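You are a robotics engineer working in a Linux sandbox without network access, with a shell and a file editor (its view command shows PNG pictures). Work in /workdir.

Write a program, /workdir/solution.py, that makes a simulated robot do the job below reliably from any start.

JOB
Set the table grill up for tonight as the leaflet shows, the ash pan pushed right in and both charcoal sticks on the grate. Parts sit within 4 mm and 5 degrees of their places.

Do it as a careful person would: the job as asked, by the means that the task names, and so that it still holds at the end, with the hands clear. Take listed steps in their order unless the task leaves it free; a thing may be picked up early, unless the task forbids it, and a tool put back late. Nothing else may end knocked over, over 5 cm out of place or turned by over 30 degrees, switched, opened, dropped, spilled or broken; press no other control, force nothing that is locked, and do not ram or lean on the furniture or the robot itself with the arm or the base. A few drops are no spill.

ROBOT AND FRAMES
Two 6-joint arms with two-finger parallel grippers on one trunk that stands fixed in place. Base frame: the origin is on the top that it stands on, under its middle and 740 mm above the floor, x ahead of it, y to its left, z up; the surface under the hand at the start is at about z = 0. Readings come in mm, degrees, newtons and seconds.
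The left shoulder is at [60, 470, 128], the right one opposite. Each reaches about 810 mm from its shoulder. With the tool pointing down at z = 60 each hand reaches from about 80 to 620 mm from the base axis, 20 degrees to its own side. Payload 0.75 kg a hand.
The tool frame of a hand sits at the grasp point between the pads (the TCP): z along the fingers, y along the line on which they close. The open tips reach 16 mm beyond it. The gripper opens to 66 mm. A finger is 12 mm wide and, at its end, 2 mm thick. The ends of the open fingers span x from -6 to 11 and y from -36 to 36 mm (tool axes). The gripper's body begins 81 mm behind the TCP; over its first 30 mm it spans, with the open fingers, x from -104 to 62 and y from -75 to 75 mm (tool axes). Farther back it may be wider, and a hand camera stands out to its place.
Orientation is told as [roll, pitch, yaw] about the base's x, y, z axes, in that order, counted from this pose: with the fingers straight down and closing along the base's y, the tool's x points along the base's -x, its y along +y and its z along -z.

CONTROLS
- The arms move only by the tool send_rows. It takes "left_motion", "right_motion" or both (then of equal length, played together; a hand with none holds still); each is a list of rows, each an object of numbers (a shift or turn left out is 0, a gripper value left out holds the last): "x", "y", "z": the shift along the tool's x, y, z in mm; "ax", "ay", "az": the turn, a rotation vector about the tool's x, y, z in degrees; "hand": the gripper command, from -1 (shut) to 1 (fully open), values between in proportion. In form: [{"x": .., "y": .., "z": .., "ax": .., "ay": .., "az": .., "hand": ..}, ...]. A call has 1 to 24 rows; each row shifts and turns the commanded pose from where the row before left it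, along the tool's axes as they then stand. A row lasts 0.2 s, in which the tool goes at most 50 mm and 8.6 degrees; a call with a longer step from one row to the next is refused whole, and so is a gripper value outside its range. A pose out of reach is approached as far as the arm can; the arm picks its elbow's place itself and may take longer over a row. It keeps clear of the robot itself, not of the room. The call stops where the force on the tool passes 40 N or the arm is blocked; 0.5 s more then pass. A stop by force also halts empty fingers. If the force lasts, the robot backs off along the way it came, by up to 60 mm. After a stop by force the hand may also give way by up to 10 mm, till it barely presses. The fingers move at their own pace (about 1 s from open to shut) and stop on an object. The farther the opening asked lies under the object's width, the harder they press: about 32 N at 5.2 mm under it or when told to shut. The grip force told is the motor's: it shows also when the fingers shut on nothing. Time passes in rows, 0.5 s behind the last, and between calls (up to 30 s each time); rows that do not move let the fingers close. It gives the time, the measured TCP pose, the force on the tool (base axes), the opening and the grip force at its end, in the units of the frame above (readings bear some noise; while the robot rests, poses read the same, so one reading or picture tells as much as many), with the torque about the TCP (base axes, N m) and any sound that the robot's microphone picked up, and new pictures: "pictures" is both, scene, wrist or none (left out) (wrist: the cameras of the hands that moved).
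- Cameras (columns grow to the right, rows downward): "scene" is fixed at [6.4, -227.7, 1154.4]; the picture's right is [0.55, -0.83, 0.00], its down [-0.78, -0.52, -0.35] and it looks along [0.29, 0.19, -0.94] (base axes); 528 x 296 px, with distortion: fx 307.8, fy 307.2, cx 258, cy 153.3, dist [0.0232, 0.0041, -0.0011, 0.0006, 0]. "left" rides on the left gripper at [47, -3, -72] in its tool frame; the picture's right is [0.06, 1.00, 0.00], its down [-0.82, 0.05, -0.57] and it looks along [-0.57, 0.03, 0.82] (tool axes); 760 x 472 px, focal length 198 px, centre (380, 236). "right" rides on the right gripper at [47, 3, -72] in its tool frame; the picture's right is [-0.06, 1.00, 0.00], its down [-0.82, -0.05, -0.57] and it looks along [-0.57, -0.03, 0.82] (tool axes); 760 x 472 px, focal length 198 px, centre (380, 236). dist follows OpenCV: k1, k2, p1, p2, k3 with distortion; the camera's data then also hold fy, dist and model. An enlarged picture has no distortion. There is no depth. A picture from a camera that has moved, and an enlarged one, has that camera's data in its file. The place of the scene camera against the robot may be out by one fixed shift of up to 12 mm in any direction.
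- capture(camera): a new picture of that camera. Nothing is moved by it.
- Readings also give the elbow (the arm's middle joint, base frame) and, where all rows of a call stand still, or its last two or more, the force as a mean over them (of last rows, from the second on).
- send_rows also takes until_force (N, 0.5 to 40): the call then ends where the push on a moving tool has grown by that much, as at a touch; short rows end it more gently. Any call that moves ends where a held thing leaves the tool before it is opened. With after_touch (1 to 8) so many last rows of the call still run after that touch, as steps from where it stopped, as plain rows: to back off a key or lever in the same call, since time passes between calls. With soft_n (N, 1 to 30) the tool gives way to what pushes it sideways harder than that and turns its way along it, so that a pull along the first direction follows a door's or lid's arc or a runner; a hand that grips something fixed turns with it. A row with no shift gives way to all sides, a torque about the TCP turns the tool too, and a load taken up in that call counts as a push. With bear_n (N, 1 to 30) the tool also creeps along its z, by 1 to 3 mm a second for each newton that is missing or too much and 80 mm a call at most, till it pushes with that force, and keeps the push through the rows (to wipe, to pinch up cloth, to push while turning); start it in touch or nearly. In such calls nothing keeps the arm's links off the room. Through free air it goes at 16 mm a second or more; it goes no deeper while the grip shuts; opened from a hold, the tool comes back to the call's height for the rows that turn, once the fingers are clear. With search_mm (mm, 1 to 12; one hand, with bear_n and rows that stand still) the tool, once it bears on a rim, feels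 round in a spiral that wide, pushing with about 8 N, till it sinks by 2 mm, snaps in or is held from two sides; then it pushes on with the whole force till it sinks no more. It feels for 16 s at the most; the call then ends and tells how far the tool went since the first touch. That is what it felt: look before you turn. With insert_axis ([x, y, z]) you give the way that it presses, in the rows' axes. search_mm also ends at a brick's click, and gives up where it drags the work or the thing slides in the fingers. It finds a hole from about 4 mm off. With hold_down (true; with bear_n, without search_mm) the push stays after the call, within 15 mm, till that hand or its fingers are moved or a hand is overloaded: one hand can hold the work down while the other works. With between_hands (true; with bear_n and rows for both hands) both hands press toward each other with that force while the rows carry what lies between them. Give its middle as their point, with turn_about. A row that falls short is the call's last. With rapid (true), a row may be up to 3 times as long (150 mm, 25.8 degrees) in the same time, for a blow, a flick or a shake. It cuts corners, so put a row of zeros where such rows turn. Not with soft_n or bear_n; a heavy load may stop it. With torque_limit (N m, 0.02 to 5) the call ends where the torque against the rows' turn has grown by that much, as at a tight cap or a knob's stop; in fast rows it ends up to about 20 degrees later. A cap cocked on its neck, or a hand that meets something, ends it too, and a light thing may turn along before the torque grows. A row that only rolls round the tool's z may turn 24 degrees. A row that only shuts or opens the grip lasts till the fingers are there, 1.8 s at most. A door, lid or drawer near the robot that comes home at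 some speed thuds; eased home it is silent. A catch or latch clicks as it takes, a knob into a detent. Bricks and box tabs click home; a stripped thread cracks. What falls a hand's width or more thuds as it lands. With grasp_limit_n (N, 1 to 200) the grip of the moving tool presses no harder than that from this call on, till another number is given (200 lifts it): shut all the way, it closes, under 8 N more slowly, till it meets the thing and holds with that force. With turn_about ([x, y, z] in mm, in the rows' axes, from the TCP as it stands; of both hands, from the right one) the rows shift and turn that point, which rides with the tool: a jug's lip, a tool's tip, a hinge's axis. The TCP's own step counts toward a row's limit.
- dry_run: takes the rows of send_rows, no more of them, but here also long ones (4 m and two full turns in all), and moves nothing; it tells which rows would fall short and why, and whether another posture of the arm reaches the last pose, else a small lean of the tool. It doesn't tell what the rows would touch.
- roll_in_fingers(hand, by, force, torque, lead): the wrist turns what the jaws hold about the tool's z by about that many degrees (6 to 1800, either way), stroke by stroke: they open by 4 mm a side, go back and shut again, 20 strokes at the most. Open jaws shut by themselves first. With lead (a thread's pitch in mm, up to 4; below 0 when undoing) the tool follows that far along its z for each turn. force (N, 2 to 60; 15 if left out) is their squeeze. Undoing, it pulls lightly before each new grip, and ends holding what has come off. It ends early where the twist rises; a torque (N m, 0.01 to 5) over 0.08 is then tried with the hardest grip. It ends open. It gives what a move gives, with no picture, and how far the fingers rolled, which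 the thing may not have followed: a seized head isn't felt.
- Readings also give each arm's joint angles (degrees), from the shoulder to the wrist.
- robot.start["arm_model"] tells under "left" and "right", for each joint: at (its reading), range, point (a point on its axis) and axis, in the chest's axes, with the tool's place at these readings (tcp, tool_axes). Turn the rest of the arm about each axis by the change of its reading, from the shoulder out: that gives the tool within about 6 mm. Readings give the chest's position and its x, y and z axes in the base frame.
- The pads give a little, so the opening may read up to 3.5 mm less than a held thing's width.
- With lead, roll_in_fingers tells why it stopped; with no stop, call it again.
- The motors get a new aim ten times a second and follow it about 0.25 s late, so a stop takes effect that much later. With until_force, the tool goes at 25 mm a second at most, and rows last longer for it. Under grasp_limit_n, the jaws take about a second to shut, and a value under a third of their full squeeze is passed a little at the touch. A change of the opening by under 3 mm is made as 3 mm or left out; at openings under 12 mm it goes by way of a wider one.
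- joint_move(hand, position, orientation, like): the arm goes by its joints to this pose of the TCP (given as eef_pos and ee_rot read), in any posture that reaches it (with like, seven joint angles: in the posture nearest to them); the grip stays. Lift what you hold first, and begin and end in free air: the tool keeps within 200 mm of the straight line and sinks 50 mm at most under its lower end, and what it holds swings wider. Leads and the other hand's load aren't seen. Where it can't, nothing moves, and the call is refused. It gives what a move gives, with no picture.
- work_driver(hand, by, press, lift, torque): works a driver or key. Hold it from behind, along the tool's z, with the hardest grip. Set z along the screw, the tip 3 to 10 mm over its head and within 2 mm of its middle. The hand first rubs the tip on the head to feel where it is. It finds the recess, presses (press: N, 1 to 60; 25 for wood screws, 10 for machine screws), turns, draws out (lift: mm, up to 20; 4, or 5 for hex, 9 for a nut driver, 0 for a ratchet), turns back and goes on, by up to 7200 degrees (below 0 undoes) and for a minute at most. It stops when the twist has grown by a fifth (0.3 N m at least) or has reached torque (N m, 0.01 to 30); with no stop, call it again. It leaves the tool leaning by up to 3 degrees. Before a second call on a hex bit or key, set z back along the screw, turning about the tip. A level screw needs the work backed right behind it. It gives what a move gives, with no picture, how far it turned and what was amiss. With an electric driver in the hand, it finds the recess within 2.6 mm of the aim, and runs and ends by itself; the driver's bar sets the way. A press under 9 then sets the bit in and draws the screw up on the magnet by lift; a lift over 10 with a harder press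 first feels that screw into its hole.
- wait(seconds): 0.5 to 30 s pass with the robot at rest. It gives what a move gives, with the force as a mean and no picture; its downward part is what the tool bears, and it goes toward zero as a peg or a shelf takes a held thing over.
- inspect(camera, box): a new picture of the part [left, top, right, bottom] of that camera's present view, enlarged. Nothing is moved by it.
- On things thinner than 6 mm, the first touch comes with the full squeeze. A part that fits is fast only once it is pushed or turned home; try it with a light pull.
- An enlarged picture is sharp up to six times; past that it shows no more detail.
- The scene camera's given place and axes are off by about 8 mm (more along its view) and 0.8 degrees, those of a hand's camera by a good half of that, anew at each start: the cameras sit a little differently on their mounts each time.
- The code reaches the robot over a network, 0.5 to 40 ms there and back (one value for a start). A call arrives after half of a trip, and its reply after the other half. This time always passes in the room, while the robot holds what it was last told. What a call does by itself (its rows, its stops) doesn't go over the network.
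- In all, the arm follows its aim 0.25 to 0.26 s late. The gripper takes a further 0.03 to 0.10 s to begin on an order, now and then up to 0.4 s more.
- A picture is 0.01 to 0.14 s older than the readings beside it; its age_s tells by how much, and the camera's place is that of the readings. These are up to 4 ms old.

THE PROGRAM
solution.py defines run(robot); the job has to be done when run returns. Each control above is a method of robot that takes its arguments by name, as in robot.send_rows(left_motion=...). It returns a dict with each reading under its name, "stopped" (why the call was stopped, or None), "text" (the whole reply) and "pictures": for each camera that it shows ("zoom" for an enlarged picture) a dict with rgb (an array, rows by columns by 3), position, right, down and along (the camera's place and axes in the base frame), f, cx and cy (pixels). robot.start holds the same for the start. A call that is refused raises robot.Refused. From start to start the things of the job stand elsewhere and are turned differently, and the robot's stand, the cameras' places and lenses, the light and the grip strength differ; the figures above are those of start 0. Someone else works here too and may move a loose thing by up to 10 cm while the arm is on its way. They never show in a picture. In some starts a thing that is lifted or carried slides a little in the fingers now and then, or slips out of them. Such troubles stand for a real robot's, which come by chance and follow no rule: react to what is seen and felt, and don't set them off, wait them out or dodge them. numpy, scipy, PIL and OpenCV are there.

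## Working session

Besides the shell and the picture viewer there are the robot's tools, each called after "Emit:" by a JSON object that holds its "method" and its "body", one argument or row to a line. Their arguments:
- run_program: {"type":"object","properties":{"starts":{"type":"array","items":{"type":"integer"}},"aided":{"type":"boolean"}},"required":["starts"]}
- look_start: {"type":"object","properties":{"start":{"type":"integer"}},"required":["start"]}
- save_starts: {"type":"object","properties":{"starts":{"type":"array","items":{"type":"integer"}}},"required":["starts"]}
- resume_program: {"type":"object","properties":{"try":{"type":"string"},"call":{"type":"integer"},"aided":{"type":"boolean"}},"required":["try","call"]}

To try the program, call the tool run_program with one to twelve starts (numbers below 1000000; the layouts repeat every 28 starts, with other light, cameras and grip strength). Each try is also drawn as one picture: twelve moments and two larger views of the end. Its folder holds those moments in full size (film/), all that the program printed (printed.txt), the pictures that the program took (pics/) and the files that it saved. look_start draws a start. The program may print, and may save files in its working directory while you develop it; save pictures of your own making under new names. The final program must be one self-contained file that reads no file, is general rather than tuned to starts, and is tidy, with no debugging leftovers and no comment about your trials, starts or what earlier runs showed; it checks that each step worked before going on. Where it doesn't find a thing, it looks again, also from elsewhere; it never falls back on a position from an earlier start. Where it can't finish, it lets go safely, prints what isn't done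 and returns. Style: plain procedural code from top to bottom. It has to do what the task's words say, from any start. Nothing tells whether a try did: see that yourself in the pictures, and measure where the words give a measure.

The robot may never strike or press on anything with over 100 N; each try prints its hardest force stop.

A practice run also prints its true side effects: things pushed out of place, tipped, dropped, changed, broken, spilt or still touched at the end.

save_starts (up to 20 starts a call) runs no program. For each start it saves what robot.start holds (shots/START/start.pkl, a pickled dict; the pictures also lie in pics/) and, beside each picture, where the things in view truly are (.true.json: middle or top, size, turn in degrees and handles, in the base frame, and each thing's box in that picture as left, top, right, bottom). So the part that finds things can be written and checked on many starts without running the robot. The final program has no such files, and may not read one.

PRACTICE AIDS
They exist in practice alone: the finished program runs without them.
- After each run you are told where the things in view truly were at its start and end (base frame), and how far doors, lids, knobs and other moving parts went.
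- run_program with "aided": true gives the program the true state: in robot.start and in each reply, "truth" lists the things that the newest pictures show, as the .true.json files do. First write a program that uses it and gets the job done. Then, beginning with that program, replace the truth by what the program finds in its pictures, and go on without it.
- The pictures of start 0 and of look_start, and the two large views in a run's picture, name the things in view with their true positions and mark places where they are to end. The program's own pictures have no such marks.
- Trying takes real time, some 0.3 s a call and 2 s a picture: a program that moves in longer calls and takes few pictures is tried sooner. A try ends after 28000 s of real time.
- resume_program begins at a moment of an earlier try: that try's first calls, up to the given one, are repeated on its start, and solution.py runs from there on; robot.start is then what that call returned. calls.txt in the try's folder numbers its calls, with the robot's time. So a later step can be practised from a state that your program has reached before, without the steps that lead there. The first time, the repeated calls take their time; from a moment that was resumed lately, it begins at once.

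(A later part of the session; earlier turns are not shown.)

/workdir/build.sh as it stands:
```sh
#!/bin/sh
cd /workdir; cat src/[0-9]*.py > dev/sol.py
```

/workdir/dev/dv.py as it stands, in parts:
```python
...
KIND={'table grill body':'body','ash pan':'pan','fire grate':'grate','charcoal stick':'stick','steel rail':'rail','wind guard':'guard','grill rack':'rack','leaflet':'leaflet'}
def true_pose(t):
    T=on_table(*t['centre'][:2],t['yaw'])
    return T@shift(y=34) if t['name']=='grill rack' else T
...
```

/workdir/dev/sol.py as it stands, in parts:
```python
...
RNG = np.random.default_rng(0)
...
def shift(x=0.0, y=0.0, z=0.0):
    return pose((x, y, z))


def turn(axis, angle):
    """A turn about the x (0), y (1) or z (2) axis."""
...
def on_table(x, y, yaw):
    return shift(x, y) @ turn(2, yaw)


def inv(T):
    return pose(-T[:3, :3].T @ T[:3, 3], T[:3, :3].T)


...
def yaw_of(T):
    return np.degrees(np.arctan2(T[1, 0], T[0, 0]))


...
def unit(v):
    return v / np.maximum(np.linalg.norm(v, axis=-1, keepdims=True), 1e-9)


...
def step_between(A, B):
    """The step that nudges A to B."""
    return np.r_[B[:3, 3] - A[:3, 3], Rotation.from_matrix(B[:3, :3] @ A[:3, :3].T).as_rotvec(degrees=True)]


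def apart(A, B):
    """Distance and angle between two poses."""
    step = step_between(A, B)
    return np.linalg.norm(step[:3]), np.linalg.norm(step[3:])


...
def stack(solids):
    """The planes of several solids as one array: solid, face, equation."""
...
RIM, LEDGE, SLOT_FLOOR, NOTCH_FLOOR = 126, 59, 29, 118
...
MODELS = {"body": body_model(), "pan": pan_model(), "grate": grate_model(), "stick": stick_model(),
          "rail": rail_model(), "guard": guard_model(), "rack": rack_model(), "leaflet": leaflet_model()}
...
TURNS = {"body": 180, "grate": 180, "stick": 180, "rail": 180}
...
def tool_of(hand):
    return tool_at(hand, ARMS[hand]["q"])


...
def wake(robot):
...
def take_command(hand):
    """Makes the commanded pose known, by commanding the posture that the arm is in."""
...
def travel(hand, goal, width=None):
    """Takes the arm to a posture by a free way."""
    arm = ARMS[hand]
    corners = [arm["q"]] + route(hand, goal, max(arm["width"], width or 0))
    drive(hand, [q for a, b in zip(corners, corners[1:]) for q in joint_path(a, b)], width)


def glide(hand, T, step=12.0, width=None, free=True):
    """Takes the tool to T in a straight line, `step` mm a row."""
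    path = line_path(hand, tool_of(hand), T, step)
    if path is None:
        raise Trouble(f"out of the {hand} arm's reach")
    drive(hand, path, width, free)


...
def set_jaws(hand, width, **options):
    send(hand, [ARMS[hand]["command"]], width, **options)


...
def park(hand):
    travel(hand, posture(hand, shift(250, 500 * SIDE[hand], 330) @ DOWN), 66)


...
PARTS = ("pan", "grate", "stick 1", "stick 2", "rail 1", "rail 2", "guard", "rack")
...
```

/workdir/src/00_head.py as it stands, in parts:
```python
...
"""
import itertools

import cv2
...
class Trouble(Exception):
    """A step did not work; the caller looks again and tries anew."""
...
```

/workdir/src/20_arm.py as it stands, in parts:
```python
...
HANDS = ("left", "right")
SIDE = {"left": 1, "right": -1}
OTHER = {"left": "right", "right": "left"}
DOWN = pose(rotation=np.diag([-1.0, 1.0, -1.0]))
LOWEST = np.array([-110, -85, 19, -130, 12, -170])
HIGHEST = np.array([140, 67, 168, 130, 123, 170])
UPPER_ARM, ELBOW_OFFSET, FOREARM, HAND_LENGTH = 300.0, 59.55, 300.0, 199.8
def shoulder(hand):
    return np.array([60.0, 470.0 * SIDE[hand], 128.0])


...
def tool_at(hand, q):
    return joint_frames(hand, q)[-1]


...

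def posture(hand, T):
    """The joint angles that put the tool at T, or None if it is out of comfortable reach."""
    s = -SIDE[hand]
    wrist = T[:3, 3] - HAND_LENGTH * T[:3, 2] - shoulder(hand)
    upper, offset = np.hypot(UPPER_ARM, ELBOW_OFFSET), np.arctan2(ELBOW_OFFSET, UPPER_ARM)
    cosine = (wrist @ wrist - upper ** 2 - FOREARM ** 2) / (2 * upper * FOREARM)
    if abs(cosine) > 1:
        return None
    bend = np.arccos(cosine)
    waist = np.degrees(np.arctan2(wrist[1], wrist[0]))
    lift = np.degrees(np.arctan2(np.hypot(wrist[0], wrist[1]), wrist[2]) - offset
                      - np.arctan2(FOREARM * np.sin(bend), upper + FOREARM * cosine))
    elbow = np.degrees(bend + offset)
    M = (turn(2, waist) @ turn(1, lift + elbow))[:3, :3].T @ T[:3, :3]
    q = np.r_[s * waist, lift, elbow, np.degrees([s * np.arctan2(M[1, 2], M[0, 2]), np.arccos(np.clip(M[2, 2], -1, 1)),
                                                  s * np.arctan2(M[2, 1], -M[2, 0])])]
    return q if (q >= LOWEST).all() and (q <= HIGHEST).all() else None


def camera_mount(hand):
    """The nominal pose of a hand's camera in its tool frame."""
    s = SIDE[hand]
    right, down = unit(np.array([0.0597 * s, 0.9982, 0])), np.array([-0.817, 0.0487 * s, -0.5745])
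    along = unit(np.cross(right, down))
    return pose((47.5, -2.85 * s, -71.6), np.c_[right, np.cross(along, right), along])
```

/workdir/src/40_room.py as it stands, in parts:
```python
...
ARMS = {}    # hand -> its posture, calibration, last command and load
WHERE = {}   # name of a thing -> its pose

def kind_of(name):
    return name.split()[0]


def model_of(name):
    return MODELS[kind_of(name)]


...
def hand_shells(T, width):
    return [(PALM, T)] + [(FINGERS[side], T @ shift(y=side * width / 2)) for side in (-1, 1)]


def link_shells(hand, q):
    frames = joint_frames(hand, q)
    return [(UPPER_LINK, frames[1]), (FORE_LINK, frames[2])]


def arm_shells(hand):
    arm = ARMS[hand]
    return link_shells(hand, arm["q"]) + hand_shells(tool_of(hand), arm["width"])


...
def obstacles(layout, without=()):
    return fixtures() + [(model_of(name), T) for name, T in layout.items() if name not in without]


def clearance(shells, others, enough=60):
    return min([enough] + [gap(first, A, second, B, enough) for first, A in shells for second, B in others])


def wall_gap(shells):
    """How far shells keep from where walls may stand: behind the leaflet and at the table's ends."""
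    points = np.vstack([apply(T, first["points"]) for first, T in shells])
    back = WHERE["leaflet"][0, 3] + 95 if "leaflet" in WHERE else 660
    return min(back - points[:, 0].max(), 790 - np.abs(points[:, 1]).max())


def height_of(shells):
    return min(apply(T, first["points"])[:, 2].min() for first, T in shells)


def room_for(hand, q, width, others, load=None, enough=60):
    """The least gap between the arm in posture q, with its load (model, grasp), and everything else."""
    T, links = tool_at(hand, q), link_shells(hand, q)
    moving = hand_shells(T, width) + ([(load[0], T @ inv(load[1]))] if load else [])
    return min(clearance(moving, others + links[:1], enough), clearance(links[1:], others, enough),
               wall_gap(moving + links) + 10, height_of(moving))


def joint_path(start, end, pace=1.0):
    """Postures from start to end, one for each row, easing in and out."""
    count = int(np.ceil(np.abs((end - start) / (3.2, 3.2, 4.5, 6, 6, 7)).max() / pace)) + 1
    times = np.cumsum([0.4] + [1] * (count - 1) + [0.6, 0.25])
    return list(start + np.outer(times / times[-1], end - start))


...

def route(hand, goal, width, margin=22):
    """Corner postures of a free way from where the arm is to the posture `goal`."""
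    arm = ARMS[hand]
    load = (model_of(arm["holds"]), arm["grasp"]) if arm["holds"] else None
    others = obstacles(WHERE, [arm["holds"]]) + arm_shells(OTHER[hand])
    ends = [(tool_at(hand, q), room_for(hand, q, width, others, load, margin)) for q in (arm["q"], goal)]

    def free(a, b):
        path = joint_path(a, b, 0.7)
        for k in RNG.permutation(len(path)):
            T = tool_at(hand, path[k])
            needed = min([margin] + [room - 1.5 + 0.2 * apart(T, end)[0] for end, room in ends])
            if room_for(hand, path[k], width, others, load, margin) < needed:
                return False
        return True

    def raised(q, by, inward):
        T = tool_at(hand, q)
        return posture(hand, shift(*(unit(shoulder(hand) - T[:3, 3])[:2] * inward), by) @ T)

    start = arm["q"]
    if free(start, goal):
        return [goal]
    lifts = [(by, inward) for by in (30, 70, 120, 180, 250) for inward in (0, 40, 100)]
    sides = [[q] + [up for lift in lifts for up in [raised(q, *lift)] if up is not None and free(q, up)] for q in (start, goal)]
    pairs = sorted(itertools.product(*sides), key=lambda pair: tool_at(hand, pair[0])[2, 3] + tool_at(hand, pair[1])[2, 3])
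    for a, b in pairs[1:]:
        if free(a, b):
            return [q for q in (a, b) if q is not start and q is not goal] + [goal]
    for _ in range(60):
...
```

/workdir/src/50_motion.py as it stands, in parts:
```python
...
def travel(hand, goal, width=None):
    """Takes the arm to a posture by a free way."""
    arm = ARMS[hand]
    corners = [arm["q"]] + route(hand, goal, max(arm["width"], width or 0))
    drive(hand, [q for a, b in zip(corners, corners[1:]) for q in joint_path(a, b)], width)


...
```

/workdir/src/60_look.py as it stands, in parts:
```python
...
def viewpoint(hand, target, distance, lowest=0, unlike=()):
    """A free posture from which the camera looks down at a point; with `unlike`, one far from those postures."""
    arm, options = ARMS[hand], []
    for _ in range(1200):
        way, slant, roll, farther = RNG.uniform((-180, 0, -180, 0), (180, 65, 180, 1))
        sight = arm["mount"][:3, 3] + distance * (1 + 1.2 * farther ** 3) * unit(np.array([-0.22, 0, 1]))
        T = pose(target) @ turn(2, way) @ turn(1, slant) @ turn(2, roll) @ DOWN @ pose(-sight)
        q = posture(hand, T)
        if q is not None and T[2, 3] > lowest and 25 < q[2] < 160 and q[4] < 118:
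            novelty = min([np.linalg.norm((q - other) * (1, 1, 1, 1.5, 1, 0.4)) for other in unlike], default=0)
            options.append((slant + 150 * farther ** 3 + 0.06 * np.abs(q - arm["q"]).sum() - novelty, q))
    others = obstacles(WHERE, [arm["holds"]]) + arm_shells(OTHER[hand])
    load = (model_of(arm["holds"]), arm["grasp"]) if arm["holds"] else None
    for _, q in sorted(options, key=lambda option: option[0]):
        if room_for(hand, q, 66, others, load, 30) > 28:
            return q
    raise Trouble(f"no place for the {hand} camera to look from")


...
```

```bash
cd /workdir && python3 - <<'E'
s=open('src/20_arm.py').read()
a=s.index('def posture(hand, T)'); b=s.index('def camera_mount')
s=s[:a]+'''def postures(hand, T):
    """The joint angles for an array of tool poses, and which of them are within reach."""
    s = -SIDE[hand]
    x, y, z = np.moveaxis(T[..., :3, 3] - HAND_LENGTH * T[..., :3, 2] - shoulder(hand), -1, 0)
    upper, offset = np.hypot(UPPER_ARM, ELBOW_OFFSET), np.arctan2(ELBOW_OFFSET, UPPER_ARM)
    bend = np.arccos(np.clip((x * x + y * y + z * z - upper ** 2 - FOREARM ** 2) / (2 * upper * FOREARM), -1, 1))
    waist, elbow = np.arctan2(y, x), bend + offset
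    lift = np.arctan2(np.hypot(x, y), z) - offset - np.arctan2(FOREARM * np.sin(bend), upper + FOREARM * np.cos(bend))
    cw, sw, cp, sp = (f(a)[..., None] for a in (waist, lift + elbow) for f in (np.cos, np.sin))
    outward, across = cw * T[..., 0, :3] + sw * T[..., 1, :3], cw * T[..., 1, :3] - sw * T[..., 0, :3]
    under, along = cp * outward - sp * T[..., 2, :3], sp * outward + cp * T[..., 2, :3]
    q = np.degrees(np.stack([s * waist, lift, elbow, s * np.arctan2(across[..., 2], under[..., 2]),
                             np.arccos(np.clip(along[..., 2], -1, 1)), s * np.arctan2(along[..., 1], -along[..., 0])], -1))
    return q, ((q >= LOWEST) & (q <= HIGHEST)).all(-1)


def posture(hand, T):
    """The joint angles that put the tool at T, or None if it is out of reach."""
    q, reached = postures(hand, T)
    return q if reached else None


def strain(hand, ways):
    """How near the joints come to their limits along each way of tool poses; infinite if too near."""
    q = postures(hand, ways)[0]
    slack = (np.minimum(q - LOWEST, HIGHEST - q) / (10, 8, 6, 10, 3, 10)).min((-1, -2))
    smooth = np.abs(q - q[..., :1, :]).max((-1, -2)) < 120
    return np.where((slack > 1) & smooth, 3 / np.maximum(slack, 1) ** 2, np.inf)


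'''+s[b:]
open('src/20_arm.py','w').write(s)

s=open('src/40_room.py').read()
a=s.index('def room_for'); b=s.index('def joint_path')
s=s[:a]+'''def room_for(hand, q, width, others, load=None, enough=60):
    """The least gap between the arm in posture q, with its load (model, grasp), and everything else.
    The lowest 50 mm over the table count as taken, since a thing may have been moved there."""
    T, links = tool_at(hand, q), link_shells(hand, q)
    moving = hand_shells(T, width) + ([(load[0], T @ inv(load[1]))] if load else [])
    return min(clearance(moving, others + links[:1], enough), clearance(links[1:], others, enough),
               wall_gap(moving + links) + 10, max(height_of(moving) - 50, 0.3 * height_of(moving)))


'''+s[b:]
a=s.index('def route'); b=s.index('    def free(a, b)')
s=s[:a]+'''def route(hand, start, goal, width, others, load=None, margin=22):
    """Corner postures of a free way between two postures."""
    ends = [(tool_at(hand, q), room_for(hand, q, width, others, load, margin)) for q in (start, goal)]

'''+s[b:]
s=s.replace('''    start = arm["q"]
    if free(start, goal):''','''    if free(start, goal):''')
s=s.replace('''def clearance(''','''def load_of(hand):
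    arm = ARMS[hand]
    return (model_of(arm["holds"]), arm["grasp"]) if arm["holds"] else None


def around(hand):
    """Everything that an arm must keep clear of."""
    return obstacles(WHERE, [ARMS[hand]["holds"]]) + arm_shells(OTHER[hand])


def clearance(''')
open('src/40_room.py','w').write(s)
s=open('src/50_motion.py').read()
s=s.replace('''route(hand, goal, max(arm["width"], width or 0))''','''route(hand, arm["q"], goal, max(arm["width"], width or 0), around(hand), load_of(hand))''')
open('src/50_motion.py','w').write(s)
s=open('src/60_look.py').read()
s=s.replace('''    others = obstacles(WHERE, [arm["holds"]]) + arm_shells(OTHER[hand])
    load = (model_of(arm["holds"]), arm["grasp"]) if arm["holds"] else None
''','').replace("room_for(hand, q, 66, others, load, 30)","room_for(hand, q, 66, around(hand), load_of(hand), 30)")
open('src/60_look.py','w').write(s)
E
cat > src/75_plan.py <<'E'
# ---------------------------------------------------------------- planning how to move a part

PAD = shift(2, 0, 10)   # the middle of the pads' working ends, in the tool frame
GRIPS = {   # where the pads go on a part, how low their tips reach, the way they close, and the jaws' openings
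    "pan": {"at": (0, -64), "tips": 8, "closing": 90, "tilts": (-25, -35, -45, -55, -65), "lean": 10, "open": 34, "shut": 14, "free": 26},
    "grate": {"at": (0, 0), "tips": 18, "closing": 90, "tilts": range(-30, 31, 10), "lean": 20, "open": 30, "shut": 8, "free": 22},
    "stick": {"at": (0, 0), "tips": 9, "closing": 90, "tilts": range(-30, 31, 10), "lean": 20, "open": 54, "shut": 36, "free": 44},
    "rail": {"at": (0, 0), "tips": 2, "closing": 0, "tilts": range(-45, 46, 15), "lean": 30, "open": 26, "shut": 14, "free": 20},
    "guard": {"at": (0, 28.6), "tips": 36, "closing": 0, "tilts": range(-45, 46, 15), "lean": 30, "open": 30, "shut": 3, "free": 16},
    "rack": {"at": (0, -6), "tips": 10, "closing": 90, "tilts": range(-30, 31, 10), "lean": 0, "open": 32, "shut": 27, "free": 32},
}
SEATS = {   # where each kind of part belongs, in the body's frame
    "pan": [shift(0, -29.5, SLOT_FLOOR)], "grate": [shift(z=LEDGE)], "stick": [shift(x, 0, LEDGE + 7.4) for x in (-56, 56)],
    "rail": [shift(0, y, NOTCH_FLOOR) for y in (37, -37)], "guard": [shift(0, 43.4, RIM)], "rack": [shift(z=116.5)],
}
WAYS_IN = {   # the shifts from its seat through which a part is brought in
    "pan": [(0, -140, 3.5), (0, -123, 3.5), (0, -60, 3.5), (0, 0, 1)], "grate": [(0, 0, 90), (0, 0, 71), (0, 0, 8)],
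    "stick": [(0, 0, 78), (0, 0, 12)], "rail": [(0, 0, 32), (0, 0, 11)], "guard": [(0, 0, 42), (0, 0, 23)], "rack": [(0, 0, 45), (0, 0, 19)],
}
WAY_DOWN = [(0, 0, 50), (0, 0, 8)]


def grasp_pose(grip, tilt, flip, lean=0):
    """The tool's pose in the part's frame; it tilts about the closing direction and leans across it."""
    t, a = np.radians([abs(tilt), abs(lean)])
    dip = (6 * np.cos(t) + 5 * np.sin(t)) * np.cos(a)
    height = max(grip["tips"] + dip, 0.5 + dip + (grip["open"] / 2 + 2) * np.sin(a))
    return shift(*grip["at"], height) @ turn(2, grip["closing"]) @ turn(0, lean) @ turn(1, tilt) @ turn(2, flip) @ DOWN @ inv(PAD)


def grasps_of(kind, most_lean):
    """Rows of (cost, the tool's pose on the resting part, its pose once the shut jaws have squared the part)."""
    grip = GRIPS[kind]
    return [(abs(tilt) / 30 + (lean / 10) ** 2, grasp_pose(grip, tilt, flip, lean), grasp_pose(grip, tilt, flip))
            for tilt in grip["tilts"] for flip in (0, 180) for lean in range(-30, 31, 5) if abs(lean) <= min(most_lean, grip["lean"])]


def shifted(T, shifts):
    return np.array([T @ shift(*step) for step in shifts] + [T])


def way_in(kind, seat):
    return np.array([shift(*step) @ seat for step in WAYS_IN[kind]] + [seat])


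def twins(kind, T):
    """The poses in which a part looks and fits the same."""
    return [T @ turn(2, angle) for angle in range(0, 360, TURNS.get(kind, 360))]


def way_to_grasp(T, back=60):
    """The tool's poses on its way to a grasp at T: it comes from above and along its fingers."""
    away = unit(T[..., :3, 2] * -1 + (0, 0, 1))
    way = np.repeat(T[..., None, :, :], 3, -3)
    way[..., :3, 3] += np.array([back, back / 2, 0])[:, None] * away[..., None, :]
    return way


def hand_fits(hand, way, width, others, fingers=2.5, palm=8):
    """Whether the arm is clear of everything at each tool pose of a way."""
    for T in way:
        q = posture(hand, T)
        if q is None:
            return False
        shells, links = hand_shells(T, width), link_shells(hand, q)
        if (clearance(shells[:1] + links[1:], others, palm) < palm or clearance(shells[1:], others, fingers) < fingers
                or clearance(shells, links[:1], palm) < palm or wall_gap(shells + links) < 0 or height_of(shells[:1]) < palm):
            return False
    return True


def can_pick(name, hand, T, layout):
    return hand_fits(hand, way_to_grasp(T), GRIPS[kind_of(name)]["open"], obstacles(layout, [name]))


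def can_put(name, hand, way, grasp, layout):
    """Whether a held part can go along a way, and the hand can leave it there."""
    others = obstacles(layout, [name])
    loose = obstacles(layout, [name, "body"] + MOUNTED)
    tools = np.vstack([way @ grasp, way_to_grasp(way[-1] @ grasp, 30)[:2]])
    return (hand_fits(hand, tools, GRIPS[kind_of(name)]["free"], others, 0.5, 6)
            and clearance([(model_of(name), T) for T in way], loose, 5) >= 5)


def pick_options(name, layout, most_lean):
    """(cost, hand, the tool's pose in the part's frame, the grasp that results) of each way to pick a part up."""
    grasps = grasps_of(kind_of(name), most_lean)
    ways = way_to_grasp(layout[name] @ np.array([taking for _, taking, _ in grasps]))
    return [(cost + extra, hand, taking, held) for hand in HANDS
            for (cost, taking, held), extra in zip(grasps, strain(hand, ways)) if np.isfinite(extra)]


def direct_move(name, ways, layout, most_lean=10):
    """The best plan that takes a part along one of the ways in one go, or None."""
    ways = np.array(ways)
    options = [(cost + extra, hand, taking, held, way) for cost, hand, taking, held in pick_options(name, layout, most_lean)
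               for way, extra in zip(ways, strain(hand, ways @ held)) if np.isfinite(extra)]
    for cost, hand, taking, held, way in sorted(options, key=lambda option: option[0]):
        if can_put(name, hand, way, held, layout) and can_pick(name, hand, layout[name] @ taking, layout):
            return {"cost": cost, "hand": hand, "taking": taking, "held": held, "way": way}
    return None


def free_spots(name, layout, keep_out=()):
    """Random poses on the table at which a part would lie well clear of everything."""
    others = obstacles(layout, [name]) + list(keep_out)
    spots = [on_table(*row) for row in RNG.uniform((60, -600, -180), (560, 500, 180), (1500, 3))]
    return np.array([T for T in spots for part in [[(model_of(name), T)]]
                     if wall_gap(part) > 60 and all(clearance(part, [other], 30) >= 30 for other in others)])
E
sed -i 's/^WHERE = {}   # name of a thing -> its pose/WHERE = {}   # name of a thing -> its pose\nMOUNTED = []   # the parts that sit in or on the body/' src/40_room.py
./build.sh; cd dev; cat >> dv.py <<'E'
def layout_of(start):
    import glob
    T={}
    for st in (start%28,start%28+28):
      for p in sorted(glob.glob(f'/workdir/shots/{st}/**/*.true.json',recursive=True)):
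        d=json.load(open(p)); d=d if isinstance(d,list) else d.get('things',d.get('truth'))
        for t in d:
            if t['name'] not in KIND: continue
            k=KIND[t['name']]; P=true_pose(t)
            if any(kind_of(n)==k and apart(P,Q)[0]<8 for n,Q in T.items()): continue
            T[k if k not in('stick','rail') else k+' %d'%(1+sum(kind_of(n)==k for n in T))]=P
    if 'leaflet' not in T: T['leaflet']=on_table(680,T['body'][1,3]+400,-90)
    return T
E
cat > pl1.py <<'E'
from dv import *
for st in range(28):
    L=layout_of(st); WHERE.clear(); WHERE.update(L); MOUNTED.clear(); t0=time.time(); s=''
    B=L['body']
    for name in PARTS:
        k=kind_of(name); seat=SEATS[k][int(name[-1])-1 if name[-1].isdigit() else 0]
        ways=[B@way_in(k,S) for S in twins(k,seat)]
        p=direct_move(name,ways,WHERE)
        if p: s+=' %s:%s%.1f'%(k[:3],p['hand'][0],p['cost'])
        else:
            pk=sorted((c,h) for c,h,t,_ in pick_options(name,WHERE,30) if can_pick(name,h,WHERE[name]@t,WHERE))
            pt={h for h in HANDS for _,_,g in grasps_of(k,0) for w in ways if np.isfinite(strain(h,w@g)) and can_put(name,h,w,g,{n:T for n,T in WHERE.items() if n in MOUNTED+['body','leaflet']})}
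            s+=' %s:[%s>%s]'%(k[:3].upper(),'%s%.0f'%(pk[0][1][0],pk[0][0]) if pk else '',''.join(h[0] for h in sorted(pt)))
        WHERE[name]=B@seat; MOUNTED.append(name)
    print(st,'(%d,%d,%d)'%(B[0,3],B[1,3],yaw_of(B)),s,'%.1fs'%(time.time()-t0))
E
python3 pl1.py
```

```text
0 (182,87,-92)  PAN:[r1>] gra:l1.0 STI:[r1>l] sti:r0.5 rai:r0.8 rai:r0.8 gua:r1.8 rac:l0.2 1.0s
1 (241,20,122)  PAN:[r1>l] gra:l0.3 sti:r0.6 sti:r0.6 rai:l1.5 rai:r0.8 gua:r1.9 rac:l0.2 0.4s
2 (556,-102,29)  PAN:[r3>] GRA:[l0>] STI:[r0>] STI:[r0>] rai:r1.7 rai:r1.5 gua:r1.6 RAC:[l0>] 1.1s
3 (499,115,177)  PAN:[r1>] gra:l1.0 STI:[r0>] STI:[r0>l] rai:l1.2 RAI:[r0>l] GUA:[r1>l] rac:l1.0 1.8s
4 (578,-90,152)  PAN:[>] GRA:[l0>] STI:[r0>] sti:r2.4 rai:r2.2 RAI:[r0>] gua:r2.3 RAC:[l0>r] 1.3s
5 (297,-35,-28)  PAN:[r3>r] gra:l0.9 sti:r0.2 sti:r0.4 rai:r0.3 rai:r0.2 GUA:[r0>l] rac:l0.9 0.6s
6 (213,34,155)  PAN:[r1>l] gra:l0.2 sti:r0.3 sti:r0.4 rai:r0.2 rai:r2.3 gua:r2.2 rac:l0.2 0.3s
7 (391,-74,-11)  pan:r1.9 GRA:[l0>r] sti:r0.2 sti:r0.8 rai:r0.8 rai:r0.2 GUA:[r0>lr] RAC:[l0>r] 0.9s
8 (409,6,117)  PAN:[>] GRA:[l0>r] sti:r0.7 sti:r3.6 rai:r0.8 RAI:[r0>l] gua:r0.8 RAC:[l0>r] 0.9s
9 (514,-64,25)  PAN:[r2>] GRA:[l0>] sti:r0.9 STI:[r0>] rai:r1.3 rai:r1.2 gua:r3.1 RAC:[l0>] 0.9s
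10 (344,89,-86)  PAN:[r1>] gra:l0.2 sti:l0.3 sti:r1.1 rai:r2.0 rai:r1.3 gua:r4.2 rac:l0.2 0.4s
11 (389,-17,179)  PAN:[r2>l] gra:l1.0 sti:r1.0 sti:r0.3 rai:r0.3 rai:r1.3 gua:r0.7 rac:l1.1 0.3s
12 (243,-79,127)  PAN:[>l] GRA:[l0>r] sti:r0.2 sti:r0.2 rai:r1.2 rai:r0.2 gua:r0.3 rac:l2.6 0.6s
13 (408,32,-1)  PAN:[r1>r] gra:l0.7 sti:r1.0 STI:[r0>l] RAI:[r0>l] rai:r1.8 GUA:[r3>l] rac:l0.9 1.6s
14 (385,172,-91)  PAN:[r1>l] gra:l0.2 sti:l0.2 STI:[r0>l] rai:l2.6 RAI:[l6>lr] gua:l4.1 rac:l0.4 1.0s
15 (267,97,-5)  PAN:[r2>r] gra:l0.2 sti:r1.0 sti:r2.8 RAI:[r0>l] RAI:[r5>lr] GUA:[r0>l] rac:l0.2 1.6s
16 (470,16,173)  PAN:[r2>l] GRA:[l0>] STI:[r0>] sti:r1.2 RAI:[r10>lr] RAI:[r0>l] gua:r1.4 rac:l1.5 1.4s
17 (603,203,-154)  PAN:[r1>l] gra:l2.5 STI:[l0>] STI:[r0>l] rai:l2.2 rai:l2.4 GUA:[r5>] rac:l1.3 1.5s
18 (429,213,146)  PAN:[r1>] gra:l0.2 sti:l0.2 STI:[r0>l] rai:l4.2 RAI:[r0>l] GUA:[r8>l] rac:l0.2 1.1s
19 (389,-56,-21)  PAN:[>r] GRA:[l0>r] sti:r0.2 sti:r0.7 rai:r3.1 rai:r0.2 GUA:[r0>l] RAC:[l0>r] 0.9s
20 (320,-54,-6)  PAN:[>r] gra:l1.0 sti:r0.2 sti:r0.4 rai:r0.3 rai:r0.1 GUA:[r1>lr] rac:l1.5 0.5s
21 (490,-132,-168)  PAN:[>l] GRA:[l0>r] STI:[r0>] sti:r0.2 rai:r0.4 rai:r0.8 gua:r0.8 RAC:[l0>r] 0.9s
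22 (475,102,83)  PAN:[r1>] gra:l0.6 sti:l1.1 STI:[r0>l] rai:l2.2 RAI:[r0>l] GUA:[r0>lr] rac:l0.8 1.3s
23 (220,-21,23)  PAN:[>r] gra:l0.4 sti:r0.2 sti:r0.8 RAI:[r5>lr] rai:r0.2 GUA:[r1>lr] rac:l0.5 0.7s
24 (222,-29,98)  PAN:[r4>] gra:l0.7 sti:r0.7 sti:r0.3 rai:r0.3 rai:r2.3 gua:r0.2 rac:l0.3 0.3s
25 (438,214,-170)  PAN:[r1>l] gra:l0.4 sti:l0.3 STI:[r0>l] rai:l1.5 rai:l1.4 GUA:[r1>l] rac:l0.3 1.2s
26 (374,-89,-28)  PAN:[>r] GRA:[l0>r] sti:r0.4 sti:r0.3 rai:r0.3 RAI:[r6>lr] GUA:[r0>l] RAC:[l0>r] 1.1s
27 (395,-59,-4)  PAN:[>r] GRA:[l0>r] sti:r0.5 sti:r0.9 rai:r0.8 rai:r3.9 gua:r2.2 rac:l1.7 0.6s
```

```bash
cd /workdir && cat > src/77_tow.py <<'E'
# ---------------------------------------------------------------- planning how to slide the body

GYRATION = 115.0   # how far from its middle the body's feet rub, on the whole
WALL_GRIPS = [{"at": at, "tips": RIM - 26, "closing": closing, "open": 50}
              for at, closing in [((x, 0), 90) for x in (-114, 114)] + [((x, y), 0) for x in (-70, 0, 70) for y in (-64, 64)]]


def drift(at, heading, length):
    """How the body moves, in its own frame, when a point of it is drawn by `length` with a pull toward `heading`."""
    pull = np.array([np.cos(np.radians(heading)), np.sin(np.radians(heading))])
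    spin = (at[0] * pull[1] - at[1] * pull[0]) / GYRATION ** 2 + 1e-9
    time = length / np.linalg.norm(pull + spin * np.array([-at[1], at[0]]))
    pivot = shift(-pull[1] / spin, pull[0] / spin)
    return pivot @ turn(2, np.degrees(spin * time)) @ inv(pivot)


STROKES = [(np.array([drift(grip["at"], heading, part * length) for part in np.linspace(0, 1, 6)]),
            np.array([grasp_pose(grip, tilt, flip) for tilt in (0, -20, 20, -40, 40) for flip in (0, 180)]))
           for grip in WALL_GRIPS for heading in range(0, 360, 20) for length in (30, 60, 100, 140)]
STROKE_ENDS = np.array([path[-1] for path, _ in STROKES])


def remoteness(A, B):
    """How far the body has to slide between two poses, on the whole; A may be an array."""
    angle = np.arctan2(A[..., 1, 0] * B[0, 0] - A[..., 0, 0] * B[1, 0], A[..., 0, 0] * B[0, 0] + A[..., 1, 0] * B[1, 0])
    return np.hypot(np.linalg.norm(A[..., :2, 3] - B[:2, 3], axis=-1), GYRATION * angle)


def next_stroke(B, goal, layout):
    """The pull that takes the body from B nearest to the goal: hand, grasp and the body's poses."""
    fixed = obstacles({"leaflet": layout["leaflet"]})
    left = remoteness(B @ STROKE_ENDS, goal)
    for k in np.argsort(left)[:(left < remoteness(B, goal) - 8).sum()]:
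        path, grasps = B @ STROKES[k][0], STROKES[k][1]
        ways = np.concatenate([way_to_grasp(path[0] @ grasps), path[1:] @ grasps[:, None], way_to_grasp(path[-1] @ grasps, 40)[:, :1]], 1)
        options = sorted((cost + 0.15 * (n // 2), hand, n) for hand in HANDS for n, cost in enumerate(strain(hand, ways)) if cost < 2)
        bodies = [(MODELS["body"], T) for T in path[1:]]
        if options and clearance(bodies, fixed, 25) >= 25 and wall_gap(bodies) > 25:
            for _, hand, n in options:
                if hand_fits(hand, ways[n], 50, fixed, 15, 15):
                    return {"hand": hand, "grasp": grasps[n], "path": path}
    return None
E
./build.sh; cat > dev/exp5.py <<'E'
def run(robot):
    np.set_printoptions(precision=1,suppress=True,linewidth=170)
    wake(robot)
    def truth(r):
        for t in r['truth']:
            if 'body' in t['name']: WHERE['body']=on_table(*t['centre'][:2],t['yaw'])
            if 'leaflet' in t['name']: WHERE['leaflet']=on_table(*t['centre'][:2],t['yaw'])
    truth(robot.start)
    for h in HANDS: take_command(h)
    for h in HANDS: park(h)
    truth(robot.capture(camera='scene'))
    goal=on_table(290,-10,100)
    for k in range(5):
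        s=next_stroke(WHERE['body'],goal,WHERE)
        if s is None: break
        h=s['hand']; way=way_to_grasp(s['path'][0]@s['grasp'])
        travel(h,posture(h,way[0]),60); glide(h,way[2],8); set_jaws(h,0); print('w',ARMS[h]['width'],h,s['grasp'][:3,3])
        try:
            for B in s['path'][1:]:
                glide(h,B@s['grasp'],6,free=False); print('   ',step_between(B@s['grasp'],tool_of(h)),ARMS[h]['force'])
        except Trouble as t: print(t)
        glide(h,tool_of(h),free=False)
        set_jaws(h,60); glide(h,way_to_grasp(tool_of(h))[0]); truth(robot.capture(camera='scene'))
        print('moved',step_between(s['path'][0],WHERE['body'])[[0,1,5]],'meant',step_between(s['path'][0],s['path'][-1])[[0,1,5]])
        park(h)
E
cat dev/sol.py dev/exp5.py > solution.py
```

```text
(no output)
```

Emit:
{"method": "run_program", "body": {
  "starts": [39],
  "aided": true
}}

```text
start 39: the program ran to its end; ended at 102 s after 49 calls; force stops 0; side effects: none; picture: runs/016_start39/film.png
truly, at the start (base frame, mm): table grill body middle [389.0, -17.0, 73.0], turned 179.0 degrees; ash pan middle [247.0, -336.0, 17.0], turned -99.0 degrees; fire grate middle [495.0, 236.0, 20.0], turned -87.0 degrees; charcoal stick middle [437.0, -267.0, 16.0], turned 5.0 degrees; steel rail middle [162.0, -141.0, 7.0], turned 127.0 degrees; charcoal stick middle [404.0, -374.0, 16.0], turned -13.0 degrees; steel rail middle [281.0, -549.0, 7.0], turned -162.0 degrees; wind guard middle [576.0, -327.0, 30.0], turned -105.0 degrees; grill rack middle [229.0, 258.0, 12.0], turned 9.0 degrees; leaflet middle [679.0, 280.0, 133.0], turned -90.0 degrees
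truly, at the end (base frame, mm): table grill body middle [285.0, -15.0, 73.0], turned 100.0 degrees; ash pan middle [247.0, -336.0, 17.0], turned -99.0 degrees; fire grate middle [495.0, 236.0, 20.0], turned -87.0 degrees; charcoal stick middle [437.0, -267.0, 16.0], turned 5.0 degrees; steel rail middle [162.0, -141.0, 7.0], turned 127.0 degrees; charcoal stick middle [404.0, -374.0, 16.0], turned -13.0 degrees; steel rail middle [281.0, -549.0, 7.0], turned -162.0 degrees; wind guard middle [576.0, -327.0, 30.0], turned -105.0 degrees; grill rack middle [229.0, 258.0, 12.0], turned 9.0 degrees
w 22.2 right [-64.7  64.  116.1]
    [ 7.2 -3.7 -2.7  0.9 -0.4 -1.9] [16.4 16.  -8. ]
    [ 15.5 -12.2  -2.4   0.3  -0.6  -2.8] [18.  14.1 -6.6]
    [ 22.7 -19.8  -2.5  -0.4  -0.7  -3.5] [16.6  6.  -9.1]
    [ 29.7 -25.5  -1.9  -1.   -0.7  -3.9] [18.3  4.7 -5.6]
    [ 31.1 -28.1  -1.9  -1.4  -1.   -4.7] [14.  -1.8 -4.8]
moved [-50. -42. -35.] meant [-88.5  -4.1 -32.7]
w 22.4 right [-68.  64. 116.]
    [15.8 -9.  -0.1 -0.2 -1.1 -0.8] [16.5  9.5 -3.4]
    [ 25.  -19.7   0.2  -0.8  -1.5  -1.9] [16.4  2.9  0.2]
    [ 29.3 -23.9  -0.1  -1.8  -1.2  -2.3] [15.1  1.5  0.5]
    [ 33.6 -24.3  -0.7  -2.2  -1.6  -2.7] [  5.2 -15.5  -0.1]
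    [ 34.  -23.2  -1.9  -2.3  -1.4  -2.6] [  3.6 -21.2   0.4]
moved [-46.  16. -30.] meant [-74.8  47.4 -32.7]
w 22.4 left [ 68.  64. 116.]
    [-1.9 -3.  -4.4 -0.4 -0.3  0. ] [  7.5 -27.   -3.1]
    [-3.7 -5.4 -4.  -0.4 -0.1 -0. ] [  7.  -23.7  -6.3]
    [-5.8 -5.  -3.9 -0.4  0.1 -0.6] [  5.5 -26.6  -5.6]
    [-7.6 -7.  -3.7 -0.5 -0.1 -0.6] [  3.8 -22.1  -5. ]
    [-9.5 -7.5 -3.3 -0.3  0.1 -1. ] [  3.5 -23.7  -7.6]
moved [ -8.  28. -14.] meant [  2.   38.3 -14. ]
```

```bash
cd /workdir && cat > src/75_plan.py <<'E'
# ---------------------------------------------------------------- planning how to move a part

PAD = shift(2, 0, 10)   # the middle of the pads' working ends, in the tool frame
GRIPS = {   # where the pads go on a part, how low their tips reach, the way they close, and the jaws' openings
    "pan": {"at": (0, -64), "tips": 8, "closing": 90, "tilts": range(-65, 26, 10), "lean": 10, "open": 34, "shut": 14, "free": 26},
    "grate": {"at": (0, 0), "tips": 18, "closing": 90, "tilts": range(-40, 41, 10), "lean": 20, "open": 30, "shut": 8, "free": 22},
    "stick": {"at": (0, 0), "tips": 9, "closing": 90, "tilts": range(-40, 41, 10), "lean": 20, "open": 54, "shut": 36, "free": 44},
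    "rail": {"at": (0, 0), "tips": 2, "closing": 0, "tilts": range(-45, 46, 15), "lean": 30, "open": 26, "shut": 14, "free": 20},
    "guard": {"at": (0, 28.6), "tips": 36, "closing": 0, "tilts": range(-45, 46, 15), "lean": 30, "open": 30, "shut": 3, "free": 16},
    "rack": {"at": (0, -6), "tips": 10, "closing": 90, "tilts": range(-30, 31, 10), "lean": 0, "open": 32, "shut": 27, "free": 32},
}
SEATS = {   # where each kind of part belongs, in the body's frame
    "pan": [shift(0, -29.5, SLOT_FLOOR)], "grate": [shift(z=LEDGE)], "stick": [shift(x, 0, LEDGE + 7.4) for x in (-56, 56)],
    "rail": [shift(0, y, NOTCH_FLOOR) for y in (37, -37)], "guard": [shift(0, 43.4, RIM)], "rack": [shift(z=116.5)],
}
WAYS_IN = {   # the shifts from its seat through which a part is brought in
    "pan": [(0, -142, 3.5), (0, -124, 3.5), (0, -60, 3.5)], "grate": [(0, 0, 90), (0, 0, 72), (0, 0, 8)],
    "stick": [(0, 0, 78), (0, 0, 12)], "rail": [(0, 0, 32), (0, 0, 11)], "guard": [(0, 0, 42), (0, 0, 23)], "rack": [(0, 0, 45), (0, 0, 19)],
}
WAY_DOWN = np.array([shift(z=z) for z in (55, 8, 0)])
HAND_OVER = 3.0   # what it costs to set a part down and take it again


def grasp_pose(grip, tilt, flip, lean=0):
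    """The tool's pose in the part's frame; it tilts about the closing direction and leans across it."""
    t, a = np.radians([abs(tilt), abs(lean)])
    dip = (6 * np.cos(t) + 5 * np.sin(t)) * np.cos(a)
    height = max(grip["tips"] + dip, 0.5 + dip + (grip["open"] / 2 + 2) * np.sin(a))
    return shift(*grip["at"], height) @ turn(2, grip["closing"]) @ turn(0, lean) @ turn(1, tilt) @ turn(2, flip) @ DOWN @ inv(PAD)


@functools.cache
def grasps_of(kind, most_lean):
    """Rows of (cost, the tool's pose on the resting part, its pose once the shut jaws have squared the part)."""
    grip = GRIPS[kind]
    return [((tilt / 35) ** 2 + (lean / 10) ** 2, grasp_pose(grip, tilt, flip, lean), grasp_pose(grip, tilt, flip))
            for tilt in grip["tilts"] for flip in (0, 180) for lean in range(-30, 31, 5) if abs(lean) <= min(most_lean, grip["lean"])]


def twins(kind, T):
    """The poses in which a part looks and fits the same."""
    return [T @ turn(2, angle) for angle in range(0, 360, TURNS.get(kind, 360))]


def ways_in(kind, seats):
    """The poses, in the body's frame, through which a part may get to one of the seats."""
    return np.array([[shift(*step) @ twin for step in WAYS_IN[kind]] + [twin] for seat in seats for twin in twins(kind, seat)])


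def way_to_grasp(T, back=60):
    """The tool's poses on its way to a grasp at T: it comes from above and along its fingers."""
    away = unit((0, 0, 1) - T[..., :3, 2])
    way = np.repeat(T[..., None, :, :], 3, -3)
    way[..., :3, 3] += np.array([back, back / 2, 0])[:, None] * away[..., None, :]
    return way


def hand_clear(tools, width, others, fingers, palm):
    return all(clearance(shells[:1], others, palm) >= palm and clearance(shells[1:], others, fingers) >= fingers
               and height_of(shells[:1]) > palm for T in tools[::-1] for shells in [hand_shells(T, width)])


def arm_clear(hand, tools, others):
    for q, reached, T in zip(*postures(hand, tools), tools):
        shells, links = hand_shells(T, 66), link_shells(hand, q)
        if not reached or clearance(links[1:], others, 12) < 12 or clearance(shells, links[:1], 8) < 8 or wall_gap(shells + links) < 0:
            return False
    return True


def can_pick(name, hand, T, layout):
    others, tools = obstacles(layout, [name]), way_to_grasp(T)
    return hand_clear(tools, GRIPS[kind_of(name)]["open"], others, 2.5, 8) and arm_clear(hand, tools, others)


def can_put(name, hand, way, grasp, layout, touching):
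    """Whether a held part can go along a way, coming near only the things in `touching`, and the hand can leave it there."""
    others, tools = obstacles(layout, [name]), np.vstack([way @ grasp, way_to_grasp(way[-1] @ grasp, 30)[:2]])
    part = [(model_of(name), T) for T in way]
    return (hand_clear(tools, GRIPS[kind_of(name)]["free"], others, 0.5, 6) and arm_clear(hand, tools, others)
            and clearance(part, obstacles(layout, [name] + touching), 6) >= 6 and wall_gap(part) > 15)


def pick_options(name, layout, most_lean):
    """Rows of (cost, hand, tool's pose on the part, resulting grasp) within reach, the cheapest first."""
    grasps = grasps_of(kind_of(name), most_lean)
    ways = way_to_grasp(layout[name] @ np.array([taking for _, taking, _ in grasps]))
    return sorted(((cost + extra, hand, taking, held) for hand in HANDS
                   for (cost, taking, held), extra in zip(grasps, strain(hand, ways)) if np.isfinite(extra)), key=lambda row: row[0])


def direct_move(name, ways, layout, touching):
    """The best plan that takes a part along one of the ways in one go, or None."""
    options = [(cost + extra, hand, taking, held, way) for cost, hand, taking, held in pick_options(name, layout, 10)
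               for way, extra in zip(ways, strain(hand, ways @ held)) if np.isfinite(extra)]
    for _, hand, taking, held, way in sorted(options, key=lambda option: option[0]):
        if can_pick(name, hand, layout[name] @ taking, layout) and can_put(name, hand, way, held, layout, touching):
            return {"hand": hand, "taking": taking, "held": held, "way": way}
    return None


def move_aside(name, ways, layout, body, keep_out):
    """A plan that sets a part down on a free spot, if possible one from which it can go along one of the ways
    once the body stands at `body`."""
    kind, later = kind_of(name), {"body": body, "leaflet": layout["leaflet"]}
    spots = np.array([on_table(*row) for row in RNG.uniform((40, -600, -180), (560, 500, 180), (2500, 3))])
    onward = [(cost + extra.min(), hand, held) for cost, _, held in grasps_of(kind, 0) for hand in HANDS for extra in [strain(hand, ways @ held)]
              if any(can_put(name, hand, way, held, later, ["body"]) for way in ways[np.isfinite(extra)])]
    onward_costs = np.array([cost + strain(hand, way_to_grasp(spots @ held)) for cost, hand, held in onward] + [np.full(len(spots), 12)])
    picks = []
    for option in pick_options(name, layout, 30):
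        _, hand, taking, held = option
        if not any(hand == other[1] and np.allclose(held, other[3]) for other in picks) and can_pick(name, hand, layout[name] @ taking, layout):
            picks.append(option)
    if not picks:
        return None
    pick_costs = np.array([cost + strain(hand, WAY_DOWN @ spots[:, None] @ held) for cost, hand, _, held in picks])
    costs = pick_costs.min(0) + onward_costs.min(0) + np.linalg.norm(spots[:, :3, 3] - layout[name][:3, 3], axis=1) / 400
    others = obstacles(layout, [name]) + keep_out
    for k in np.argsort(costs)[:np.isfinite(costs).sum()]:
        part, (_, hand, taking, held) = [(model_of(name), spots[k])], picks[pick_costs[:, k].argmin()]
        if wall_gap(part) > 60 and all(clearance(part, [other], 25) >= 25 for other in others):
            following = (onward + [None])[onward_costs[:, k].argmin()]
            if (can_put(name, hand, WAY_DOWN @ spots[k], held, layout, [])
                    and (following is None or can_pick(name, following[1], spots[k] @ following[2], {**layout, **later}))):
                return {"hand": hand, "taking": taking, "held": held, "way": WAY_DOWN @ spots[k]}
    return None
E
python3 - <<'E'
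s=open('/workdir/src/77_tow.py').read()
s+='''

@functools.cache
def seatings(name):
    """Rows of (cost, grasp, the part's way) by which a part gets into the body past those before it, in the body's frame."""
    kind, before = kind_of(name), PARTS[:PARTS.index(name)]
    others = [(MODELS["body"], np.eye(4))] + [(model_of(other), usual_seat(other)) for other in before]
    return [(cost, held, way) for cost, _, held in grasps_of(kind, 0) for way in ways_in(kind, [usual_seat(name)])
            if hand_clear(way @ held, GRIPS[kind]["free"], others, 0.5, 6)]


def usual_seat(name):
    return SEATS[kind_of(name)][name.endswith("2")]


def effort(bodies, layout, names):
    """For each of the body's poses, what it would cost to put the named parts in."""
    total = np.zeros(len(bodies))
    for name in names:
        open_ones = np.isfinite(total)
        total[open_ones] += np.min([cost + min(strain(hand, way_to_grasp(layout[name] @ held)), HAND_OVER)
                                    + strain(hand, bodies[open_ones, None] @ (way @ held)[[0, -1]])
                                    for cost, held, way in seatings(name) for hand in HANDS], 0)
    return total


def workable(B, layout, names):
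    """Whether the named parts can be put in with the body at B, once loose things are out of the way."""
    bare = {"body": B, "leaflet": layout["leaflet"]}
    return all(any(np.isfinite(strain(hand, B @ way @ held)) and can_put(name, hand, B @ way, held, bare, ["body"])
                   for _, held, way in seatings(name) for hand in HANDS) for name in names)


def pan_lane(B):
    return [(MODELS["pan"], B @ shift(y=y) @ usual_seat("pan")) for y in (-170, -80)]


def in_the_way(path, layout, names):
    """The loose parts that the body would brush on a path, or hem in at its end."""
    bodies, later = [(MODELS["body"], B) for B in path], dict(layout, body=path[-1])
    return [name for name in names if clearance([(model_of(name), layout[name])], bodies, 14) < 14
            or clearance([(model_of(name), layout[name])], bodies[-1:], 70) < 70
            and not any(can_pick(name, hand, layout[name] @ taking, later) for _, hand, taking, _ in pick_options(name, layout, 10))]


def tow_path(B, goal, layout):
    """The body's poses on its way to a goal, or None if it cannot be drawn there."""
    path = [B]
    while remoteness(path[-1], goal) > 15:
        stroke = next_stroke(path[-1], goal, layout)
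        if stroke is None or len(path) > 40:
            return None
        path += list(stroke["path"][1:])
    return path


def plan_tow(layout, names):
    """A path for the body to a pose near by at which the named parts can be put in."""
    B = layout["body"]
    goals = np.array([on_table(x, y, yaw) for x in range(180, 500, 30) for y in range(-200, 221, 30) for yaw in range(0, 360, 15)])
    costs, plans = effort(goals, layout, names) + remoteness(goals, B) / 25, []
    for k in np.argsort(costs)[:np.isfinite(costs).sum()]:
        if len(plans) < 5 and all(remoteness(goals[k], plan[1][-1]) > 45 for plan in plans):
            near = goals[k] @ np.array([on_table(x, y, yaw) for x, y, yaw in itertools.product((-10, 10), (-10, 10), (-4, 4))])
            if clearance([(MODELS["body"], goals[k])], obstacles({"leaflet": layout["leaflet"]}), 30) >= 30 \\
                    and np.isfinite(effort(near, layout, names)).all() and workable(goals[k], layout, names):
                path = tow_path(B, goals[k], layout)
                if path is not None:
                    plans.append((costs[k] + HAND_OVER * len(in_the_way(path, layout, names)), path + [goals[k]]))
    if not plans:
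        raise Trouble("there is no place to slide the body to")
    return min(plans, key=lambda plan: plan[0])[1]
'''
open('/workdir/src/77_tow.py','w').write(s)
s=open('/workdir/src/00_head.py').read()
s=s.replace('import itertools\n','import functools\nimport itertools\n'); open('/workdir/src/00_head.py','w').write(s)
E
./build.sh; cd dev; cat > pl2.py <<'E'
from dv import *
def fmt(B): return '(%d,%d,%d)'%(B[0,3],B[1,3],yaw_of(B))
def lean(p): return np.degrees(np.arcsin(abs(p['taking'][2,1])))
for st in map(int,sys.argv[1:]):
    L=layout_of(st); WHERE.clear(); WHERE.update(L); MOUNTED.clear(); t0=time.time(); s=fmt(L['body'])
    try:
        if not workable(WHERE['body'],WHERE,PARTS):
            path=plan_tow(WHERE,PARTS); s+=' tow%d %s %.0fs'%((len(path)-2)//5,fmt(path[-1]),time.time()-t0)
            for name in in_the_way(path,WHERE,PARTS):
                k=kind_of(name)
                p=move_aside(name,path[-1]@ways_in(k,SEATS[k]),WHERE,path[-1],[(MODELS['body'],B) for B in path]+pan_lane(path[-1]))
                s+=' <%s:%s>'%(k[:3],p['hand'][0] if p else 'FAIL')
                if p: WHERE[name]=p['way'][-1]
            WHERE['body']=path[-1]
        B=WHERE['body']
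        for name in PARTS[1:]:
            k=kind_of(name)
            if clearance([(model_of(name),WHERE[name])],pan_lane(B),8)<8:
                p=move_aside(name,B@ways_in(k,SEATS[k]),WHERE,B,pan_lane(B)); s+=' (%s:%s)'%(k[:3],p['hand'][0] if p else 'FAIL')
                if p: WHERE[name]=p['way'][-1]
        for name in PARTS:
            k=kind_of(name); seats=[S for S in SEATS[k] if all(apart(B@S,WHERE[m])[0]>20 for m in MOUNTED if kind_of(m)==k)]
            ways=B@ways_in(k,seats); s+=' %s:'%k[:3]
            for leg in range(4):
                p=direct_move(name,ways,WHERE,['body']+MOUNTED)
                if p: s+=p['hand'][0]; WHERE[name]=p['way'][-1]; break
                p=move_aside(name,ways,WHERE,B,pan_lane(B) if name=='pan' and 0 else [])
                if not p: s+='FAIL'; break
                s+=p['hand'][0].upper()+('%d'%round(lean(p)) if lean(p)>1 else ''); WHERE[name]=p['way'][-1]
            else: s+='FAIL'
            MOUNTED.append(name)
    except Trouble as t: s+=' '+str(t)
    print(st,s,'%.0fs'%(time.time()-t0),flush=True)
E
(python3 pl2.py $(seq 0 13) > /tmp/a.txt 2>&1 &  python3 pl2.py $(seq 14 27) > /tmp/b.txt 2>&1; wait); cat /tmp/a.txt /tmp/b.txt
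```

```text
Traceback (most recent call last):
  File "/workdir/dev/pl2.py", line 8, in <module>
    path=plan_tow(WHERE,PARTS); s+=' tow%d %s %.0fs'%((len(path)-2)//5,fmt(path[-1]),time.time()-t0)
  File "/workdir/dev/sol.py", line 1282, in plan_tow
    path = tow_path(B, goals[k], layout)
  File "/workdir/dev/sol.py", line 1265, in tow_path
    stroke = next_stroke(path[-1], goal, layout)
  File "/workdir/dev/sol.py", line 1213, in next_stroke
    if hand_fits(hand, ways[n], 50, fixed, 15, 15):
       ^^^^^^^^^
NameError: name 'hand_fits' is not defined
14 (385,172,-91) (rac:FAIL) pan:l gra:l sti:l sti:Rl rai:l rai:L20l gua:l rac:l 4s
15 (267,97,-5) (sti:r) pan:r gra:l sti:l sti:r rai:r rai:R15l gua:Rl rac:l 2s
Traceback (most recent call last):
  File "/workdir/dev/pl2.py", line 8, in <module>
    path=plan_tow(WHERE,PARTS); s+=' tow%d %s %.0fs'%((len(path)-2)//5,fmt(path[-1]),time.time()-t0)
  File "/workdir/dev/sol.py", line 1282, in plan_tow
    path = tow_path(B, goals[k], layout)
  File "/workdir/dev/sol.py", line 1265, in tow_path
    stroke = next_stroke(path[-1], goal, layout)
  File "/workdir/dev/sol.py", line 1213, in next_stroke
    if hand_fits(hand, ways[n], 50, fixed, 15, 15):
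       ^^^^^^^^^
NameError: name 'hand_fits' is not defined
```

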